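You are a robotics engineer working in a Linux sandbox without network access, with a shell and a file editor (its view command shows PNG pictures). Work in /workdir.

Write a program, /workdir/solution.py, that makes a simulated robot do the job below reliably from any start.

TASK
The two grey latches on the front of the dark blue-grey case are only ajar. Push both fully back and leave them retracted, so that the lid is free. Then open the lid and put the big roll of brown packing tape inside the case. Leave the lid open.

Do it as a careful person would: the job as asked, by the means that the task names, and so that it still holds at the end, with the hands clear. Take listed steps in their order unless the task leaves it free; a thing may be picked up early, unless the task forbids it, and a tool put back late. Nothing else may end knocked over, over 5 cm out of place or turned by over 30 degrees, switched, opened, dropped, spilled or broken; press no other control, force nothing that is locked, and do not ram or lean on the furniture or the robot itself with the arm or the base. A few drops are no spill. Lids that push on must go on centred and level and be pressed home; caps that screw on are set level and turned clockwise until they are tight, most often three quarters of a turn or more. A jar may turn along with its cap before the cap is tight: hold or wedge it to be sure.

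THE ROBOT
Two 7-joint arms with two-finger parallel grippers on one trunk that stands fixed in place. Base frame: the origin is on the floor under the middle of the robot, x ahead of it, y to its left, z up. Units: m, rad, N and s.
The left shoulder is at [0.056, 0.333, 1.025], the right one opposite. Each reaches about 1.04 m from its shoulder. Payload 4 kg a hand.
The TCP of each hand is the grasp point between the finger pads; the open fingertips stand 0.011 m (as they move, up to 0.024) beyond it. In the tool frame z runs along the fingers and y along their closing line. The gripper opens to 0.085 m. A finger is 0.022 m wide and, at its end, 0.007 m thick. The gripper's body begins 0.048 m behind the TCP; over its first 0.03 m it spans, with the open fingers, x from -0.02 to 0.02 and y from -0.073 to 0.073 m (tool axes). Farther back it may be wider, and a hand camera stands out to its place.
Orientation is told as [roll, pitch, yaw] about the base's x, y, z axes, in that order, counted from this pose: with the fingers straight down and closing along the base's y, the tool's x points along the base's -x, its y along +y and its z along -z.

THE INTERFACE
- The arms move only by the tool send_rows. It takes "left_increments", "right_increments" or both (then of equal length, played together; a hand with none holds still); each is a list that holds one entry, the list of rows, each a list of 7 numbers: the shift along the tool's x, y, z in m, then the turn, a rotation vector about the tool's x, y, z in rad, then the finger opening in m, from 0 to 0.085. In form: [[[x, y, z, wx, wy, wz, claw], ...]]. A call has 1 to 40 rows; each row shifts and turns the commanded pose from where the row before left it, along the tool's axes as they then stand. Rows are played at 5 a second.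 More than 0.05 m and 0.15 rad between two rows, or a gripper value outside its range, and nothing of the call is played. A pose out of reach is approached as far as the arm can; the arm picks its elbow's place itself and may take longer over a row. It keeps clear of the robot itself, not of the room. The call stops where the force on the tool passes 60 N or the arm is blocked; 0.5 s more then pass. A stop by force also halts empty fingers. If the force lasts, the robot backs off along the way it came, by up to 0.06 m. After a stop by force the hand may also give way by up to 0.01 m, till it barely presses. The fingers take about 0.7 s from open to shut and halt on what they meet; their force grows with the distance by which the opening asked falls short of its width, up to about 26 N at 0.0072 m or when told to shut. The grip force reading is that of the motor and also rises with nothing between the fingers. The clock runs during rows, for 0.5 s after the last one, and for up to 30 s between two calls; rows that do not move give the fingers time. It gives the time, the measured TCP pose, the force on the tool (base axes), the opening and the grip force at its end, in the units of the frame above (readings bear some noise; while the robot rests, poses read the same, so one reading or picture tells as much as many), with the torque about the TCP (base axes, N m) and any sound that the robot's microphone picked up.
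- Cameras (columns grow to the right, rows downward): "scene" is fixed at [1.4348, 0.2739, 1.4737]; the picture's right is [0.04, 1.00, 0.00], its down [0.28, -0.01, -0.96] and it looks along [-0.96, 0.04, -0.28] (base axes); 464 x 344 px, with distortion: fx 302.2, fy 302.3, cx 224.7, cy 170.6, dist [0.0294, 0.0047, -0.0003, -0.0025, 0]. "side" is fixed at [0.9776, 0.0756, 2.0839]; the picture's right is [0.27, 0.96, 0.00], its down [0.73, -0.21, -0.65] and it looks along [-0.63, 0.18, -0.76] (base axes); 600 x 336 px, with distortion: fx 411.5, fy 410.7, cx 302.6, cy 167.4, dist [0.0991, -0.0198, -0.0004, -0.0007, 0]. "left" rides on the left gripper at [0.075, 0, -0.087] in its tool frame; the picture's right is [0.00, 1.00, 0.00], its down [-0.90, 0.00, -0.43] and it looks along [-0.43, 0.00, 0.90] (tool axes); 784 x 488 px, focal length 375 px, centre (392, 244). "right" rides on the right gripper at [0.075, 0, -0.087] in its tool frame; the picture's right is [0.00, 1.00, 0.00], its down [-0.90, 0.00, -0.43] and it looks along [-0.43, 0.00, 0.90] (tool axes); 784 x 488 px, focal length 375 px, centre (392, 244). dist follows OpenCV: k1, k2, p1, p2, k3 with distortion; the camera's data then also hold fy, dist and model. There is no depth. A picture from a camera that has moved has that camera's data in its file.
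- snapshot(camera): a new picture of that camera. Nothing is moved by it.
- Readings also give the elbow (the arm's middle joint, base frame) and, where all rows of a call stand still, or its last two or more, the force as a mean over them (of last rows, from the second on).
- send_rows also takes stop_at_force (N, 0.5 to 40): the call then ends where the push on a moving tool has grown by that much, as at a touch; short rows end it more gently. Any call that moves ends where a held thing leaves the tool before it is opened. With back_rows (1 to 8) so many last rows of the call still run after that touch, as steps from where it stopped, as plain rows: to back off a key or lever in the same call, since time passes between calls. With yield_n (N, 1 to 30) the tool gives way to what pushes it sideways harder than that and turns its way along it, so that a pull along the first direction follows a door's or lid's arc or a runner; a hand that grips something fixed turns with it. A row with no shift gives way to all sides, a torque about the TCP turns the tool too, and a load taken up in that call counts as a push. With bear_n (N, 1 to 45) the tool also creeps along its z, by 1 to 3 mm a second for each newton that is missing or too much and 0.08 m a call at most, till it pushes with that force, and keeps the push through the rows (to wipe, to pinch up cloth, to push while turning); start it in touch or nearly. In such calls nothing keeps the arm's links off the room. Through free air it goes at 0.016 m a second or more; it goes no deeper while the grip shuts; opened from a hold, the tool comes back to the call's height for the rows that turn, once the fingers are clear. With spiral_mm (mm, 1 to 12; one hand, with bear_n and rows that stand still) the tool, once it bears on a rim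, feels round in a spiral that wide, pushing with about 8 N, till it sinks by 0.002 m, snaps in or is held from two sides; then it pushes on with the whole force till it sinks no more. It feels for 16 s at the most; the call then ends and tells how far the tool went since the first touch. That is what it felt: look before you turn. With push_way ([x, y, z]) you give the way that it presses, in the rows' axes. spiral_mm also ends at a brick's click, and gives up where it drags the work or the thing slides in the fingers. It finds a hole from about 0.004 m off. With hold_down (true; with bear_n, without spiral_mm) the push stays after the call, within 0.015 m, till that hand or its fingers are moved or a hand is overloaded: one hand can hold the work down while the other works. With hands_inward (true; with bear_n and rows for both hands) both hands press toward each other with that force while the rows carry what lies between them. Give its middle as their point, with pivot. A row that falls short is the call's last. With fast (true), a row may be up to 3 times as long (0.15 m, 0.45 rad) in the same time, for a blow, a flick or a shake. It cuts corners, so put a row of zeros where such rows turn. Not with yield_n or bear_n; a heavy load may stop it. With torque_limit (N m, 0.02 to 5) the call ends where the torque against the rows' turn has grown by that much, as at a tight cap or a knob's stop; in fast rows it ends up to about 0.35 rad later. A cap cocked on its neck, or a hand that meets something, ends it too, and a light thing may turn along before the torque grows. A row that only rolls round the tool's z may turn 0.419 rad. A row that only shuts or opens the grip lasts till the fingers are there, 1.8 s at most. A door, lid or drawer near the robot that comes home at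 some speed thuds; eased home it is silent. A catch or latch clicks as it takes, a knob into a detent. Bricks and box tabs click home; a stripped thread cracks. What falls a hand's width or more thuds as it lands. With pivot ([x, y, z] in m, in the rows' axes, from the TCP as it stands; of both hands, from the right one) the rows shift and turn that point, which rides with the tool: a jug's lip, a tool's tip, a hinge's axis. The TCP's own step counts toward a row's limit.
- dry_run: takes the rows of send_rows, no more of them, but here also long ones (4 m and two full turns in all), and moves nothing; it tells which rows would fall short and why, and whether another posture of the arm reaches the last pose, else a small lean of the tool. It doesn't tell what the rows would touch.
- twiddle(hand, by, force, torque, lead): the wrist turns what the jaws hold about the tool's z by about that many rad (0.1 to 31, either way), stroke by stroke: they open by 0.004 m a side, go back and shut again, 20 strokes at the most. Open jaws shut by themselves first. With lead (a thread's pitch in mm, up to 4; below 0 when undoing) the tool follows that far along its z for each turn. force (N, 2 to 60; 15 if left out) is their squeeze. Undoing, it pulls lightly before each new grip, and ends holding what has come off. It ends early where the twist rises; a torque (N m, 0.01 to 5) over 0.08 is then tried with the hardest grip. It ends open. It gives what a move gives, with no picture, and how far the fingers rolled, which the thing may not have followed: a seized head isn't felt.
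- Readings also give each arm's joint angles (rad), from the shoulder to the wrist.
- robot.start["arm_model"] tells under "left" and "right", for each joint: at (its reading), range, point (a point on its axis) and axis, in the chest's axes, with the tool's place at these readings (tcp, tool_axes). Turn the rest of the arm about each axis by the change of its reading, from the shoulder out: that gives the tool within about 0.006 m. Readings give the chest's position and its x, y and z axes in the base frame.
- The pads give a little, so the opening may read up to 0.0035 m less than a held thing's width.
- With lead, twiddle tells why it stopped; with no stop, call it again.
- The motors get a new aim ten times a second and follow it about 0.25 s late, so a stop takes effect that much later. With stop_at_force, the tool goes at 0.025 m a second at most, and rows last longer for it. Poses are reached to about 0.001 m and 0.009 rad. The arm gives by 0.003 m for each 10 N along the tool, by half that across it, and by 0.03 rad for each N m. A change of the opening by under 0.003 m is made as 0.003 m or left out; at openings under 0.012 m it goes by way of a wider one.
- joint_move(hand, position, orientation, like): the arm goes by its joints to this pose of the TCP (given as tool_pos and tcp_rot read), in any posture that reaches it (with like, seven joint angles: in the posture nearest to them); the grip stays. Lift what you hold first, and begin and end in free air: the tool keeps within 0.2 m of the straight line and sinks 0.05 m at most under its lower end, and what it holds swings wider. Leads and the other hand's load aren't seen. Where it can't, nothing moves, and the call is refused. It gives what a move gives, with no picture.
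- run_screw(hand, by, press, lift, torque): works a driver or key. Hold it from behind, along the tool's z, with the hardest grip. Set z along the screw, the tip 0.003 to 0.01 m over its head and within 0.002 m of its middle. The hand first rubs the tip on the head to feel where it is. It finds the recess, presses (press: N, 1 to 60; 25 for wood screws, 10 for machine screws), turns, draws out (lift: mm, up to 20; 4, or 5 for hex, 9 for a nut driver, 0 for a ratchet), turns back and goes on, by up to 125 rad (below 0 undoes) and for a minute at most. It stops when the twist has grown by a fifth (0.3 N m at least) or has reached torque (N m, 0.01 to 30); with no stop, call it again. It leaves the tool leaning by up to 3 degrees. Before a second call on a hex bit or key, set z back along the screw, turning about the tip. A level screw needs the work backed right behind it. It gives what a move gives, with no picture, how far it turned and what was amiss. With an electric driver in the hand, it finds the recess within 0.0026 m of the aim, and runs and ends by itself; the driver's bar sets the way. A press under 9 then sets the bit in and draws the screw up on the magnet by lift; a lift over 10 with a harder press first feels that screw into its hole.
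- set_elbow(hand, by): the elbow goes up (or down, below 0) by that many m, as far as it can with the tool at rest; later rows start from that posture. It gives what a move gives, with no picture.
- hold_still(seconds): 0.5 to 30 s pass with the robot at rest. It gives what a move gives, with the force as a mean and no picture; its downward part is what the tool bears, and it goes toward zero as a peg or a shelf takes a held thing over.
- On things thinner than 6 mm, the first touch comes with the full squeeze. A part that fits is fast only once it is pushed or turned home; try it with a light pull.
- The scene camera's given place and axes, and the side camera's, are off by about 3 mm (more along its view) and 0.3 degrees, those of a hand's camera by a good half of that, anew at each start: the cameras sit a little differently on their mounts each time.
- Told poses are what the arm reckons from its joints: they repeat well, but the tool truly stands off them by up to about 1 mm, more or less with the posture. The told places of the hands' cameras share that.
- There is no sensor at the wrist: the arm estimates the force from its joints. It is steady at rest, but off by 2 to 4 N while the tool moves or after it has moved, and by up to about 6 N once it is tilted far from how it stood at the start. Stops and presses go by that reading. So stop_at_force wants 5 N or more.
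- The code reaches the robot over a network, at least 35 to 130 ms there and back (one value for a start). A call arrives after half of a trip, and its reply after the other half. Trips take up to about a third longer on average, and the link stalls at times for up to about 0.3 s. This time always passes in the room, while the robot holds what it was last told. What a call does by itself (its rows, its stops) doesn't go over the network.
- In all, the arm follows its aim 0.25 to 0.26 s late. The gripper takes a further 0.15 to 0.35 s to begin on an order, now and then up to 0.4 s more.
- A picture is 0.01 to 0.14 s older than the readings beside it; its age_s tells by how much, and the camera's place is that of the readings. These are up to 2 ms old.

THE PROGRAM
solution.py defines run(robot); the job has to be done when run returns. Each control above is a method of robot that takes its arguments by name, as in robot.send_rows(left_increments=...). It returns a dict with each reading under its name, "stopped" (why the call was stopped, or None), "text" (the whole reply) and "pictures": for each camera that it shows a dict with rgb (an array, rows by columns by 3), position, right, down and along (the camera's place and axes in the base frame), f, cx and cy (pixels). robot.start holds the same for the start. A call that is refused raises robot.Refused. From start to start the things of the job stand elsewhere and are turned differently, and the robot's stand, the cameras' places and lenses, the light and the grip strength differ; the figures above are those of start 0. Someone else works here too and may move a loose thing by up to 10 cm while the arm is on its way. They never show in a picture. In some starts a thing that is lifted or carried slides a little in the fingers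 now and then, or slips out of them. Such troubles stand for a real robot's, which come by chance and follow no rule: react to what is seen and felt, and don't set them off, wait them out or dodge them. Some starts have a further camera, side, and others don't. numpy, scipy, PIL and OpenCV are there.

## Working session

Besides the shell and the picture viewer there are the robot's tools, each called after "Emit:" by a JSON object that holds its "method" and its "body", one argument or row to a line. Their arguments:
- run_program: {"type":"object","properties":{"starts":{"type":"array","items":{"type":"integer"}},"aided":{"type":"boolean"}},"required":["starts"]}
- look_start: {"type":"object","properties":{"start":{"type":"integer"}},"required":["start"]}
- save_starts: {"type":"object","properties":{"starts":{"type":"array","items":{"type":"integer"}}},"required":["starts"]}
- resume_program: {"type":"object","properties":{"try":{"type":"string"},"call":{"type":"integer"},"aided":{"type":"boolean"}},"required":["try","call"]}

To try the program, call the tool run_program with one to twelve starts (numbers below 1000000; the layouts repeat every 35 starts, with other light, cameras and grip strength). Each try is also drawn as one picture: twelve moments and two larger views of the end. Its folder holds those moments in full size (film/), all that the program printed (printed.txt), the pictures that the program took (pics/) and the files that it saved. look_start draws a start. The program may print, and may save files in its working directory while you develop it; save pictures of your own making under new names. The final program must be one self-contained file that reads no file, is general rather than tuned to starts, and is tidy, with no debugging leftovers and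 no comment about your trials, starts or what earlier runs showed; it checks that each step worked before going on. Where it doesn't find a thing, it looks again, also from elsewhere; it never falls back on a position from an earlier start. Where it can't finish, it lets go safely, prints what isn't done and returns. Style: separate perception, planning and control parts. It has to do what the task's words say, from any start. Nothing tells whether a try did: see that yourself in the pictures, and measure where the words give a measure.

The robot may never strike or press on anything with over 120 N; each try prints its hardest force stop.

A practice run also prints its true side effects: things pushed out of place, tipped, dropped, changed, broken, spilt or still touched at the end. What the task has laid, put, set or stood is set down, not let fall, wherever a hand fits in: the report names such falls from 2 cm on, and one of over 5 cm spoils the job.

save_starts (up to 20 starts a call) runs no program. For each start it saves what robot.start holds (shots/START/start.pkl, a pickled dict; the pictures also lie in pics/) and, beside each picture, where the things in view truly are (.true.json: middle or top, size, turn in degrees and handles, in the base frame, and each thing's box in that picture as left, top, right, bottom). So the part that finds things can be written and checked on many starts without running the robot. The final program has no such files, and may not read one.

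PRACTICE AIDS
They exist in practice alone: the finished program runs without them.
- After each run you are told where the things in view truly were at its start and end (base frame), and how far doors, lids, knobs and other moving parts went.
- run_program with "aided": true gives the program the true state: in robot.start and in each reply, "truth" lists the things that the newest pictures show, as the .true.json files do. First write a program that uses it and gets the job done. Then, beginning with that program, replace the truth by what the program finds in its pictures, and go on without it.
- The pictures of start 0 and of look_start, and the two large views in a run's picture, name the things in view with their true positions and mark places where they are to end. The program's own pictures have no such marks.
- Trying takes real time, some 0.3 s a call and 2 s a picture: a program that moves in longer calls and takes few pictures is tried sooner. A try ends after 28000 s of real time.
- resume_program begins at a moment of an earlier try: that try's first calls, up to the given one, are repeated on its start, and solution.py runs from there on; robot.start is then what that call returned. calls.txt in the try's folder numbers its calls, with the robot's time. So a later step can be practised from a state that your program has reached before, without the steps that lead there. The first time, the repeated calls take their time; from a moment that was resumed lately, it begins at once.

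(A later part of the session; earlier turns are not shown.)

```bash
cd /workdir && ls && wc -l src/*.py && cat build.sh && cat src/a_head.py src/b_cam.py
```

```text
build.sh
c1.py
crop.py
dev_a.py
dev_b.py
dev_c.py
dev_lib.py
dev_mode.py
dev_noside.py
dev_sag.py
dev_stand.py
dev_trace.py
e1.py
e2.py
e3.py
ev.py
l1.py
l2.py
l3.py
l4.py
l5.py
l6.py
p1.py
pics
probe_lib.py
r1.py
r2.py
r3.py
r4.py
runs
sheet.py
shots
solution.py
src
src_bak1
start0
summ.py
t1.py
t10.py
t2.py
t3.py
t4.py
t5.py
t6.py
t7.py
t8.py
t9.py
tile.py
tr.py
tri.py
u1.py
u2.py
u3.py
u4.py
u5.py
v
w1.py
w2.py
w3.py
w4.py
w5.py
w6.py
  203 src/a_head.py
  100 src/b_cam.py
  191 src/c_case.py
  134 src/d_roll.py
   88 src/e_arm.py
  153 src/f_plan.py
  190 src/g_opts.py
  173 src/h_ctl.py
  263 src/i_job.py
 1495 total
#!/bin/bash
cd /workdir; cat src/[a-z]*.py $1 > solution.py; python3 -c "import ast;ast.parse(open('solution.py').read())"; wc -l solution.py
"""Retract both latches of the transit case, open its lid and put the roll of tape inside.

Parts: geometry, perception, planning, control, and the task that ties them together.
The case frame has its origin on the floor under the middle of the case, x along the hinge
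(to the right, seen from the front), y from the front to the back and z up.
"""
import itertools
from dataclasses import dataclass, replace
from functools import cached_property

import cv2
import numpy as np
from scipy import ndimage
from scipy.spatial.transform import Rotation

# ======================================================================================
# Geometry: the shapes of the things, and small helpers
# ======================================================================================

HANDS = ("left", "right")
TABLE_Z = 0.80
CASE_HALF_X, CASE_HALF_Y, CASE_WALL = 0.175, 0.135, 0.006
RIM_Z, LID_TOP_Z, CASE_FLOOR_Z = 1.05, 1.12, 0.808
HINGE = np.array([0.0, 0.136, RIM_Z])
LID_STOP = np.radians(105)
LATCH_XS = (-0.13, 0.13)
LATCH_PIVOT = np.array([0.0, -0.136, 1.022])
LATCH_HALF_WIDTH, LATCH_LENGTH, LATCH_DEPTH = 0.015, 0.0445, 0.0145
LATCH_AJAR, LATCH_STOP = np.radians(25), np.radians(80)
KEEPER_UNDERSIDE_Z = 1.051
ROLL_OUTER, ROLL_INNER, ROLL_HEIGHT = 0.057, 0.038, 0.048
UPRIGHT = np.pi / 2

X_AXIS, Y_AXIS, Z_AXIS = np.eye(3)
TOOL_DOWN = np.diag([-1.0, 1.0, -1.0])


def unit(v):
    v = np.asarray(v, float)
    return v / np.linalg.norm(v, axis=-1, keepdims=True)


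def rotation(axis, angle):
    return cv2.Rodrigues(np.asarray(axis, float) * angle)[0]


def tool_axes(z, x_hint):
    """Axes of a tool that points along z, with its x as near to x_hint as can be."""
    z = unit(z)
    x = unit(x_hint - z * np.dot(x_hint, z))
    return np.column_stack([x, np.cross(z, x), z])


def heading(angle):
    return np.stack([np.cos(angle), np.sin(angle), 0.0 * angle], -1)


def circle(radius, count, z=0.0):
    return radius * heading(np.arange(count) * 2 * np.pi / count) + z * Z_AXIS


def swung(points, angle, pivot):
    """Points turned by angle about a line along x through pivot."""
    return (np.asarray(points) - pivot) @ rotation(X_AXIS, angle).T + pivot


@dataclass(frozen=True)
class Pose:
    p: np.ndarray
    R: np.ndarray

    def shifted(self, by):
        return Pose(self.p + by, self.R)

    def backed(self, by):
        return Pose(self.p - by * self.R[:, 2], self.R)

    def with_lid(self, angle):
        """This pose (case frame) carried along by the lid as it opens by angle."""
        return Pose(swung(self.p, -angle, HINGE), rotation(X_AXIS, -angle) @ self.R)


@dataclass(frozen=True)
class Case:
    x: float
    y: float
    yaw: float
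    lid: float = 0.0

    @property
    def R(self):
        return rotation(Z_AXIS, self.yaw)

    @property
    def origin(self):
        return np.array([self.x, self.y, 0.0])

    def to_base(self, points):
        return np.asarray(points) @ self.R.T + self.origin

    def to_local(self, points):
        return (np.asarray(points) - self.origin) @ self.R

    def place(self, pose):
        return Pose(self.to_base(pose.p), self.R @ pose.R)


@dataclass(frozen=True)
class Roll:
    """The roll of tape as it rests on the table; with a tilt of a right angle it stands on its tread."""
    x: float
    y: float
    yaw: float = 0.0
    tilt: float = 0.0

    @property
    def R(self):
        return rotation(Z_AXIS, self.yaw) @ rotation(X_AXIS, self.tilt)

    @property
    def axis(self):
        return self.R[:, 2]

    @property
    def origin(self):
        return np.array([self.x, self.y, TABLE_Z + ROLL_OUTER * np.sin(self.tilt) + ROLL_HEIGHT / 2 * np.cos(self.tilt)])


@dataclass(frozen=True)
class Box:
    """A box in the case frame, perhaps swung about a line along x."""
    low: tuple
    high: tuple
    angle: float = 0.0
    pivot: tuple = (0.0, 0.0, 0.0)

    def own(self, points):
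        return swung(points, -self.angle, self.pivot) if self.angle else np.asarray(points)

    def distance(self, points):
        middle, half = np.add(self.low, self.high) / 2, np.subtract(self.high, self.low) / 2
        d = np.abs(self.own(points) - middle) - half
        return np.linalg.norm(np.maximum(d, 0), axis=-1) + np.minimum(d.max(-1), 0)

    def blocks(self, eye, points, shrink=0.0025):
        """Whether the box stands between the eye and each point."""
        start = self.own(eye)
        step = self.own(points) - start + 1e-9
        shrink = np.minimum(shrink, 0.15 * np.subtract(self.high, self.low))
        t0, t1 = (self.low + shrink - start) / step, (self.high - shrink - start) / step
        enter, leave = np.minimum(t0, t1).max(-1), np.maximum(t0, t1).min(-1)
        return (enter < leave) & (enter < 1) & (leave > 0)

    def edges(self, spacing, bevel=0.001):
        """Points along the twelve edges, and the edge's direction at each."""
        low, high = np.add(self.low, bevel), np.subtract(self.high, bevel)
        points, directions = [], []
        for axis in range(3):
            others = [a for a in range(3) if a != axis]
            count = int((high[axis] - low[axis]) / spacing)
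            for ends in itertools.product((low, high), repeat=2):
                run = np.zeros((count, 3))
                run[:, axis] = np.linspace(low[axis], high[axis], 2 * count + 1)[1::2]
                run[:, others] = ends[0][others[0]], ends[1][others[1]]
                points.append(run)
                directions.append(np.tile(np.eye(3)[axis], (count, 1)))
        return swung(np.vstack(points), self.angle, self.pivot), swung(np.vstack(directions), self.angle, 0.0)


def body_box(top=RIM_Z):
    return Box((-CASE_HALF_X, -CASE_HALF_Y, TABLE_Z), (CASE_HALF_X, CASE_HALF_Y, top))


def lid_box(angle):
    return Box((-CASE_HALF_X, -CASE_HALF_Y, RIM_Z), (CASE_HALF_X, CASE_HALF_Y, LID_TOP_Z), -angle, HINGE)


def case_boxes(lid):
    return [body_box(), lid_box(lid)] if lid else [body_box(LID_TOP_Z)]


def wall_boxes():
    x, y, t = CASE_HALF_X, CASE_HALF_Y, CASE_WALL
    spans = [(-x, -y, t - x, y), (x - t, -y, x, y), (-x, -y, x, t - y), (-x, y - t, x, y)]
    return [Box((x0, y0, TABLE_Z), (x1, y1, RIM_Z)) for x0, y0, x1, y1 in spans]


def latch_boxes(x, angle):
    """The plate and the hook of the latch at x."""
    def part(out_from, up_from):
        low = LATCH_PIVOT + [x - LATCH_HALF_WIDTH, -LATCH_DEPTH, up_from]
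        return Box(low, LATCH_PIVOT + [x + LATCH_HALF_WIDTH, -out_from, LATCH_LENGTH], angle, LATCH_PIVOT)
    return [part(0.0105, -0.003), part(0.0015, LATCH_LENGTH - 0.006)]


def latch_tip(x, angle):
    """The middle of the free edge of a latch's hook."""
    return swung(LATCH_PIVOT + [x, -0.0015, LATCH_LENGTH], angle, LATCH_PIVOT)


class Unfinished(Exception):
    """A step could not be done."""


# ======================================================================================
# Perception
# ======================================================================================

CLIPPED = 245


class Mount:
    """How a camera truly sits, against its told place: a shift and a turn in its own axes."""

    def __init__(self, on_hand):
        self.spread = np.array([0.0025, 0.0025, 0.004, 0.0045, 0.0045, 0.0045]) * (0.55 if on_hand else 1.0)
        self.error = np.zeros(6)


class View:
    """One picture together with the geometry of its camera."""

    def __init__(self, picture, mount):
        self.rgb, self.mount = np.asarray(picture["rgb"]), mount
        self.told_position = np.asarray(picture["position"], float)
        self.told_axes = np.array([picture["right"], picture["down"], picture["along"]], float)
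        self.focal = np.array([picture["f"], picture.get("fy", picture["f"])], float)
        self.centre = np.array([picture["cx"], picture["cy"]], float) - 0.5
        self.dist = np.asarray(picture.get("dist", np.zeros(5)), float)
        self.size = np.array(self.rgb.shape[1::-1])
        self.hidden = np.zeros(self.rgb.shape[:2], bool)
        smooth = cv2.GaussianBlur(self.rgb.astype(np.float32), (0, 0), 0.8)
        self.log = np.log(smooth + 12.0)

    @property
    def position(self):
        return self.told_position + self.mount.error[:3] @ self.told_axes

    @property
    def axes(self):
        return rotation(self.mount.error[3:], -1.0) @ self.told_axes

    @cached_property
    def blemishes(self):
        """Per pixel, from 0 to 1: how unlike the plain, cool grey of the case the picture is."""
        soft = cv2.GaussianBlur(self.log, (0, 0), 1.0)
        slope = np.sqrt((cv2.Sobel(soft, cv2.CV_32F, 1, 0) ** 2 + cv2.Sobel(soft, cv2.CV_32F, 0, 1) ** 2).mean(2)) / 8
        warmth = soft[..., 0] - soft[..., 2]
        return np.maximum(np.clip((slope - 0.008) / 0.02, 0, 1), np.clip((warmth - 0.04) / 0.1, 0, 1))

    @cached_property
    def tan(self):
        """Per pixel, from 0 to 1: how much the picture has of the colour of packing tape."""
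        red, green, blue = np.moveaxis(self.log, -1, 0)
        red = np.where(self.rgb[..., 0] > CLIPPED, np.maximum(red, green + 0.65 * (green - blue)), red)
        return np.clip((red - blue - 0.02) / 0.33, 0, 1) * np.clip((red - green + 0.05) / 0.05, 0, 1)

    def project(self, points):
        """Pixels of base-frame points, and whether each is in sight."""
        local = (points - self.position) @ self.axes.T
        depth = np.maximum(local[..., 2], 1e-3)
        x, y = local[..., 0] / depth, local[..., 1] / depth
        k1, k2, p1, p2, k3 = self.dist
        r2 = x * x + y * y
        ahead = (local[..., 2] > 0.03) & (r2 < 2.0)
        r2 = np.minimum(r2, 2.0)
        radial = 1 + r2 * (k1 + r2 * (k2 + r2 * k3))
        u = x * radial + 2 * p1 * x * y + p2 * (r2 + 2 * x * x)
        v = y * radial + 2 * p2 * x * y + p1 * (r2 + 2 * y * y)
        pixels = np.stack([u, v], -1) * self.focal + self.centre
        inside = ahead & np.all((pixels > 2) & (pixels < self.size - 3), -1)
        return pixels, inside & ~self.hidden[self.index(pixels)]

    def index(self, pixels):
        whole = np.clip(np.rint(pixels), 0, self.size - 1).astype(np.intp)
        return whole[..., 1], whole[..., 0]

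    def sample(self, image, pixels):
        """Bilinear values of an image with channels at the given pixels."""
        where = [pixels[..., 1], pixels[..., 0]]
        return np.stack([ndimage.map_coordinates(image[..., c], where, order=1, mode="nearest")
                         for c in range(image.shape[2])], -1)

    def rays(self, pixels):
        matrix = np.array([[self.focal[0], 0, self.centre[0]], [0, self.focal[1], self.centre[1]], [0, 0, 1]])
        flat = cv2.undistortPoints(np.asarray(pixels, float).reshape(-1, 1, 2), matrix, self.dist)[:, 0]
        return unit(np.column_stack([flat, np.ones(len(flat))]) @ self.axes)

    def hide(self, centres, radii):
        """Mark what these balls cover."""
        cols, rows = np.meshgrid(np.arange(1.5, self.size[0], 4), np.arange(1.5, self.size[1], 4))
        offsets = centres - self.position
        along = self.rays(np.column_stack([cols.ravel(), rows.ravel()])) @ offsets.T
        covered = ((along > 0) & ((offsets ** 2).sum(1) - along ** 2 < radii ** 2)).any(1).reshape(cols.shape)
        self.hidden |= cv2.resize(covered.astype(np.uint8), tuple(self.size.tolist()), interpolation=cv2.INTER_NEAREST) > 0

    def balance(self):
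        """Take out the camera's colour cast, going by what is marked as hidden: the robot's own grey parts."""
        depth = cv2.distanceTransform(self.hidden.astype(np.uint8), cv2.DIST_L2, 3)
        if depth.any():
            grey = self.log[(depth > np.median(depth[self.hidden])) & (self.rgb.max(-1) < CLIPPED)]
            if len(grey) > 50:
                self.log -= np.median(grey - grey.mean(1, keepdims=True), 0)
```

```bash
cd /workdir && cat src/c_case.py src/d_roll.py
```

```text
def visible_edges(view, case, boxes, spacing):
    """The points on the edges of these boxes of the case that the view shows, and the edges' directions."""
    points, directions = map(np.vstack, zip(*(box.edges(spacing) for box in boxes)))
    eye = case.to_local(view.position)
    seen = view.project(case.to_base(points))[1]
    for box in case_boxes(case.lid) + boxes:
        seen &= ~box.blocks(eye, points)
    return case.to_base(points[seen]), directions[seen] @ case.R.T


def case_outline(view, case):
    return visible_edges(view, case, case_boxes(case.lid), 0.01)


def edge_axes(view, points, directions):
    """The pixels of points on an edge, and the directions along and across that edge in the picture."""
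    pixels = view.project(points)[0]
    along = unit(view.project(points + 0.002 * directions)[0] - pixels + 1e-9)
    return pixels, along, along[:, ::-1] * [1, -1]


def colour_step(view, pixels, way):
    return view.sample(view.log, pixels + 0.75 * way) - view.sample(view.log, pixels - 0.75 * way)


def edge_support(view, points, directions, slack):
    """How many of the points lie within slack (m) of an edge of the picture that runs their way."""
    if not len(points):
        return 0.0
    pixels, along, across = edge_axes(view, points, directions)
    span = np.maximum(1.0, slack * view.focal[0] / np.linalg.norm(points - view.position, axis=1))
    spots = pixels[:, None] + (span[:, None] * np.linspace(-1, 1, 7))[..., None] * across[:, None]
    steps = [np.sqrt((colour_step(view, spots, way[:, None]) ** 2).mean(-1)) for way in (across, along)]
    return float(np.clip((steps[0] - 2.5 * steps[1] - 0.01).max(1) / 0.03, 0, 1).sum())


def match_edges(view, points, directions, reach):
    """For each point, the clearest edge of the picture within reach (m) of it.

    Gives the gap to that edge (m), how the gap shrinks as the point moves (camera axes),
    the size of a pixel at the point, and the trust in the match."""
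    local = (points - view.position) @ view.axes.T
    pixel = local[:, 2] / view.focal[0]
    shares = np.linspace(-1, 1, 41)
    span = np.clip(reach / pixel, 2.5, 30)
    pixels, along, across = (part[:, None, None] for part in edge_axes(view, points, directions))
    spots = pixels + (span[:, None] * shares)[..., None, None] * across + np.array([-3.0, -1.0, 1.0, 3.0])[:, None] * along
    strength = np.sqrt((colour_step(view, spots, across).mean(2) ** 2).mean(-1))
    across = across[:, 0, 0]
    best = (strength * np.exp(-0.7 * shares ** 2)).argmax(1)
    trust = np.clip((strength[np.arange(len(best)), best] - 0.015) / 0.06, 0, 1) * (np.abs(shares[best]) < 1)
    slope = np.column_stack([across, -(across * local[:, :2]).sum(1) / local[:, 2]])
    return shares[best] * span * pixel, slope, pixel, trust


def fit_edges(views, place, outline, reaches, calibrate=False):
    """Move a thing on the table till its outline lies on the pictures' edges, searching ever nearer.

    With calibrate, the mounts of the cameras are corrected along with it."""
    mounts = list(dict.fromkeys(view.mount for view in views)) if calibrate else []
    prior = np.concatenate([[0.02, 0.02, 0.1]] + [mount.spread for mount in mounts]) ** -2.0
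    for reach in reaches:
        matches = []
        for view in views:
            points, directions = outline(view, place)
            if len(points) < 8:
                continue
            gap, slope, pixel, trust = match_edges(view, points, directions, reach)
            pull = slope @ view.axes
            by_mount = -np.column_stack([slope, np.cross((points - view.position) @ view.axes.T, slope)])
            J = np.column_stack([pull[:, :2], np.cross(points - place.origin, pull)[:, 2]]
                                + [by_mount * (mount is view.mount) for mount in mounts])
            matches.append((J, gap, np.hypot(0.4 * pixel, 0.0006), trust))
        if not matches:
            break
        J, gap, noise, trust = map(np.concatenate, zip(*matches))
        known = np.concatenate([np.zeros(3)] + [mount.error for mount in mounts])
        step = np.zeros(len(prior))
        for tolerance in np.geomspace(reach, reach / 5, 8):
            weight = trust / (8 * noise ** 2) / (1 + ((gap - J @ step) / np.maximum(tolerance, noise)) ** 2) ** 2
            step = np.linalg.solve((J.T * weight) @ J + np.diag(prior), (J.T * weight) @ gap - prior * known)
        place = replace(place, x=place.x + step[0], y=place.y + step[1], yaw=place.yaw + step[2])
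        for mount, change in zip(mounts, step[3:].reshape(-1, 6)):
            mount.error += change
    return place


def oriented_edge_maps(view, bins=12):
    """For each direction of a line: from 0 to 1, how clearly such a line passes near each pixel."""
    gx, gy = (cv2.Sobel(view.log, cv2.CV_32F, *order) / 8 for order in ((1, 0), (0, 1)))
    maps = []
    for angle in np.arange(bins) * np.pi / bins:
        across = np.sqrt(((gy * np.cos(angle) - gx * np.sin(angle)) ** 2).mean(2))
        along = np.sqrt(((gx * np.cos(angle) + gy * np.sin(angle)) ** 2).mean(2))
        clear = np.clip((across - 2.0 * along - 0.01) / 0.05, 0, 1).astype(np.float32)
        maps.append(cv2.dilate(cv2.GaussianBlur(clear, (0, 0), 0.8), np.ones((5, 5), np.uint8)))
    return np.array(maps)


def grid_within_reach(step, least_distance, z):
    grid = np.stack(np.meshgrid(np.arange(-0.5, 1.3, step), np.arange(-1.4, 1.4, step), [z]), -1).reshape(-1, 3)
    distance = np.hypot(grid[:, 0], grid[:, 1])
    return grid[(distance > least_distance) & (distance < 1.4)]


def search_case(views, count=8):
    """The likeliest places of the shut case on the table; its front and back are not told apart."""
    grid = grid_within_reach(0.02, 0.35, 0.0)
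    disc = np.vstack([circle(radius, 10, LID_TOP_Z) for radius in (0.04, 0.1)])
    bad, seen = np.zeros(len(grid)), np.zeros(len(grid))
    for view in views:
        pixels, ok = view.project(grid[:, None] + disc)
        bad += (view.blemishes[view.index(pixels)] * ok).sum(1)
        seen += ok.sum(1)
    grid = grid[(seen >= 8) & (bad < 0.3 * seen)]
    if not len(grid):
        return []

    box = body_box(LID_TOP_Z)
    points, directions = box.edges(0.04)
    top = np.array([[x, y, LID_TOP_Z] for x in np.linspace(-0.145, 0.145, 7) for y in np.linspace(-0.105, 0.105, 5)])
    middle, half = np.add(box.low, box.high) / 2, np.subtract(box.high, box.low) / 2
    outward = np.sign(points - middle) * (directions == 0)
    yaws = np.radians(np.arange(0, 180, 4))
    score = np.zeros((len(yaws), len(grid)))
    for view in views:
        maps = oriented_edge_maps(view)
        for i, yaw in enumerate(yaws):
            R = rotation(Z_AXIS, yaw)
            world = grid[:, None] + points @ R.T
            pixels, ok = view.project(world)
            eye = (view.position - grid) @ R - middle
            ok &= (eye[:, None] * outward > half).any(-1)
            run = view.project(world + 0.01 * directions @ R.T)[0] - pixels
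            which = np.rint(np.arctan2(run[..., 1], run[..., 0]) * len(maps) / np.pi).astype(int) % len(maps)
            score[i] += ((maps[(which, *view.index(pixels))] - 0.25) * ok).sum(1)
            pixels, ok = view.project(grid[:, None] + top @ R.T)
            score[i] += ((0.2 - view.blemishes[view.index(pixels)]) * ok).sum(1)
    found = []
    for _ in range(count):
        i, j = np.unravel_index(score.argmax(), score.shape)
        found.append(Case(grid[j, 0], grid[j, 1], yaws[i]))
        score[np.ix_(np.abs(np.sin(yaws - yaws[i])) < 0.2, np.linalg.norm(grid - grid[j], axis=1) < 0.05)] = -1e9
    return found


def case_evidence(views, case):
    """How well the pictures bear out a case at this place: clear edges around plain faces."""
    faces = [] if case.lid else [[x, y, LID_TOP_Z] for x in np.linspace(-0.155, 0.155, 10) for y in np.linspace(-0.115, 0.115, 8)]
    for z in np.linspace(0.85, 0.98, 4):
        faces += [[x, s * CASE_HALF_Y, z] for x in np.linspace(-0.15, 0.15, 6) for s in (-1, 1)]
        faces += [[s * CASE_HALF_X, y, z] for y in np.linspace(-0.11, 0.11, 5) for s in (-1, 1)]
    faces, boxes = np.array(faces), case_boxes(case.lid)
    total, count = 0.0, 0
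    for view in views:
        points, directions = visible_edges(view, case, boxes, 0.015)
        pixels, ok = view.project(case.to_base(faces))
        ok &= ~np.any([box.blocks(case.to_local(view.position), faces) for box in boxes], 0)
        total += edge_support(view, points, directions, 0.002) - view.blemishes[view.index(pixels[ok])].sum()
        count += len(points)
    return total / (count + 30)


def best_case(views, guesses, reach):
    """How sure the best fitting of these cases is, and that case (None if there are no guesses)."""
    fits = [fit_edges(views, guess, case_outline, reach / np.array([1, 2, 4, 8])) for guess in guesses]
    return max(((case_evidence(views, case), case) for case in fits), key=lambda entry: entry[0], default=(0.0, None))


def places_around(case, span, count):
    shifts = itertools.product(np.linspace(-span, span, count), repeat=2)
    return [replace(case, x=case.x + dx, y=case.y + dy) for dx, dy in shifts]


def outline_score(views, case, boxes, spacing, slack):
    """The length of the edges of these boxes that the pictures bear out, less a toll on all that they should show."""
    outlines = [visible_edges(view, case, boxes, spacing) for view in views]
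    return spacing * sum(edge_support(view, points, directions, slack) - 0.4 * len(points)
                         for view, (points, directions) in zip(views, outlines))


def latch_angle(view, case, x):
    """How far the latch at x stands back, or None if it is not seen there."""
    score, angle = max((outline_score([view], place, latch_boxes(x, angle), 0.002, 0.0015), angle)
                       for place in places_around(case, 0.003, 3) for angle in np.radians(np.arange(0, 81, 5)))
    return angle if score > 0.06 else None


def lid_angle(views, case):
    return max(np.linspace(0, LID_STOP, 8), key=lambda a: outline_score(views, replace(case, lid=a), [lid_box(a)], 0.01, 0.004))


ROLL_LIKELY, ROLL_SEEN, ROLL_SURE = 0.45, 0.55, 0.78


def in_sight(view, case, points):
    """Pixels of base-frame points, and whether each is in sight past the case."""
    pixels, seen = view.project(points)
    if case:
        for box in wall_boxes() + [lid_box(case.lid)]:
            seen &= ~box.blocks(case.to_local(view.position), case.to_local(points))
    return pixels, seen


def roll_outline(view, roll, case):
    """The points on the roll's four rims and two flanks that the view shows, and the edges' directions."""
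    eye = (view.position - roll.origin) @ roll.R
    half = ROLL_HEIGHT / 2 - 0.0005
    rims = np.vstack([circle(radius, 48, z) for radius in (ROLL_OUTER, ROLL_INNER) for z in (half, -half)])
    graze = np.arccos(min(ROLL_OUTER / np.hypot(*eye[:2]), 1.0))
    flanks = np.array([ROLL_OUTER * heading(np.arctan2(eye[1], eye[0]) + side * graze) + z * Z_AXIS
                       for side in (-1, 1) for z in np.linspace(-0.7, 0.7, 5) * half])
    points = np.vstack([rims, flanks])
    directions = np.vstack([unit(np.cross(Z_AXIS, rims)), np.tile(Z_AXIS, (len(flanks), 1))])
    way = points[:, None] + unit(eye - points)[:, None] * np.geomspace(0.003, 0.13, 30)[:, None]
    radius = np.hypot(way[..., 0], way[..., 1])
    covered = ((radius > ROLL_INNER + 0.0005) & (radius < ROLL_OUTER - 0.0005) & (np.abs(way[..., 2]) < half)).any(1)
    points, directions = points @ roll.R.T + roll.origin, directions @ roll.R.T
    seen = in_sight(view, case, points)[1] & ~covered
    return points[seen], directions[seen]


def tan_contrast(view, case, middles, R):
    """For rolls with these middles: how much more tan each is than its surroundings, and what share is in sight."""
    solid = np.vstack([circle(0.05, 12, z) for z in (-0.018, 0.018)]) @ R.T
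    ray = unit(middles - view.position)
    across = unit(np.cross(ray, Z_AXIS + 1e-3))
    around = circle(0.075, 16)[:, :2] @ np.stack([across, np.cross(ray, across)], 1)
    means = []
    for offsets in (around, solid):
        pixels, seen = in_sight(view, case, middles[:, None] + offsets)
        means.append((view.tan[view.index(pixels)] * seen).sum(1) / np.maximum(seen.sum(1), 1))
    return means[1] - means[0], seen.mean(1)


def search_roll(views, case, spots, tilt, count=4):
    """The likeliest places of the roll on these spots, resting at this tilt."""
    yaws = np.radians(range(0, 180 if tilt == UPRIGHT else 360, 15)) if tilt else np.zeros(1)
    middles = spots + Roll(0, 0, 0, tilt).origin
    likely = np.zeros(len(middles), bool)
    for view in views:
        pixels, seen = view.project(middles[:, None] + circle(0.035, 4))
        likely |= (view.tan[view.index(pixels)] * seen).max(1) > 0.25

    def likeness(yaw):
        return sum(np.prod(tan_contrast(view, case, middles, Roll(0, 0, yaw, tilt).R), 0) for view in views)

    middles = middles[likely]
    middles = middles[np.argsort(-likeness(0.0))[:600]]
    score = np.array([likeness(yaw) for yaw in yaws])
    found = []
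    while len(found) < count and score.size and score.max() > 0.1:
        i, j = np.unravel_index(score.argmax(), score.shape)
        found.append(Roll(*middles[j, :2], yaws[i], tilt))
        score[np.ix_(np.cos(yaws - yaws[i]) > 0.85, np.linalg.norm(middles - middles[j], axis=1) < 0.03)] = 0
    return found


def roll_evidence(views, case, roll):
    """How well the pictures bear out the roll at this place: clear rims on a tan patch."""
    total, count = 0.0, 0
    for view in views:
        points, directions = roll_outline(view, roll, case)
        contrast = tan_contrast(view, case, roll.origin[None], roll.R)[0][0]
        total += edge_support(view, points, directions, 0.0015) * np.clip(contrast / 0.5, 0, 1)
        count += len(points)
    return total / (count + 15)


def best_roll(views, case, spots, tilt):
    """How sure the best fitting roll at this tilt is, and that roll (None if nothing is like one)."""
    def outline(view, roll):
        return roll_outline(view, roll, case)

    fits = [fit_edges(views, guess, outline, (0.012, 0.006, 0.003)) for guess in search_roll(views, case, spots, tilt)]
    sets = [views] + [[view] for view in views]
    return max(((roll_evidence(some, case, roll), roll) for roll in fits for some in sets),
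               key=lambda entry: entry[0], default=(0.0, None))


def table_spots(case, near=None, span=0.15):
    """Where the roll could rest on the table: anywhere within reach, or within span of near."""
    spots = grid_within_reach(0.01, 0.2, 0.0)
    spots = spots[body_box().distance(case.to_local(spots + RIM_Z * Z_AXIS)) > 0.015]
    return spots[np.linalg.norm(spots[:, :2] - near.origin[:2], axis=1) < span] if near else spots


def find_roll(views, case, near=None):
    """How sure the best fitting roll on the table (within a hand's width of near, if given) is, and that roll.

    It mostly lies flat; after a fall it may stand on its tread or lean on something."""
    sureness, roll = 0.0, None
    for tilt in (0.0, UPRIGHT, *np.radians(range(10, 90, 10))):
        leaning = 0 < tilt < UPRIGHT
        if sureness > ROLL_SURE or (leaning and not roll):
            break
        evidence, fit = best_roll(views, case, table_spots(case, roll, 0.05) if leaning else table_spots(case, near), tilt)
        if evidence - 0.08 * leaning > sureness:
            sureness, roll = evidence - 0.08 * leaning, fit
    return sureness, roll


def roll_is_inside(views, case):
    """Whether a good part of the roll shows low down in the open case, where nothing else is tan."""
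    step = 0.008
    grid = case.to_base([[x, y, CASE_FLOOR_Z + 0.03] for x in np.arange(-0.16, 0.161, step) for y in np.arange(-0.12, 0.121, step)])
    for view in views:
        pixels, seen = in_sight(view, case, grid)
        if (view.tan[view.index(pixels[seen])] > 0.4).sum() * step ** 2 > 0.002:
            return True
    return False


def clutter(views, case, roll):
    """Spots on the table's plane that show colour instead of its grey: other things, or the floor past its edge."""
    spots = grid_within_reach(0.01, 0.2, TABLE_Z + 0.01)
    spots = spots[np.linalg.norm(spots - roll.origin, axis=1) < 0.8]
    busy = np.zeros(len(spots), bool)
    for view in views:
        pixels, seen = in_sight(view, case, spots)
        red, green, blue = view.log[view.index(pixels)].T
        past_roll = np.linalg.norm(np.cross(unit(spots - view.position), roll.origin - view.position), axis=1) > 0.075
        busy |= seen & ((green - np.maximum(red, blue) > 0.15) | (past_roll & (view.tan[view.index(pixels)] > 0.5)))
    return spots[busy]
```

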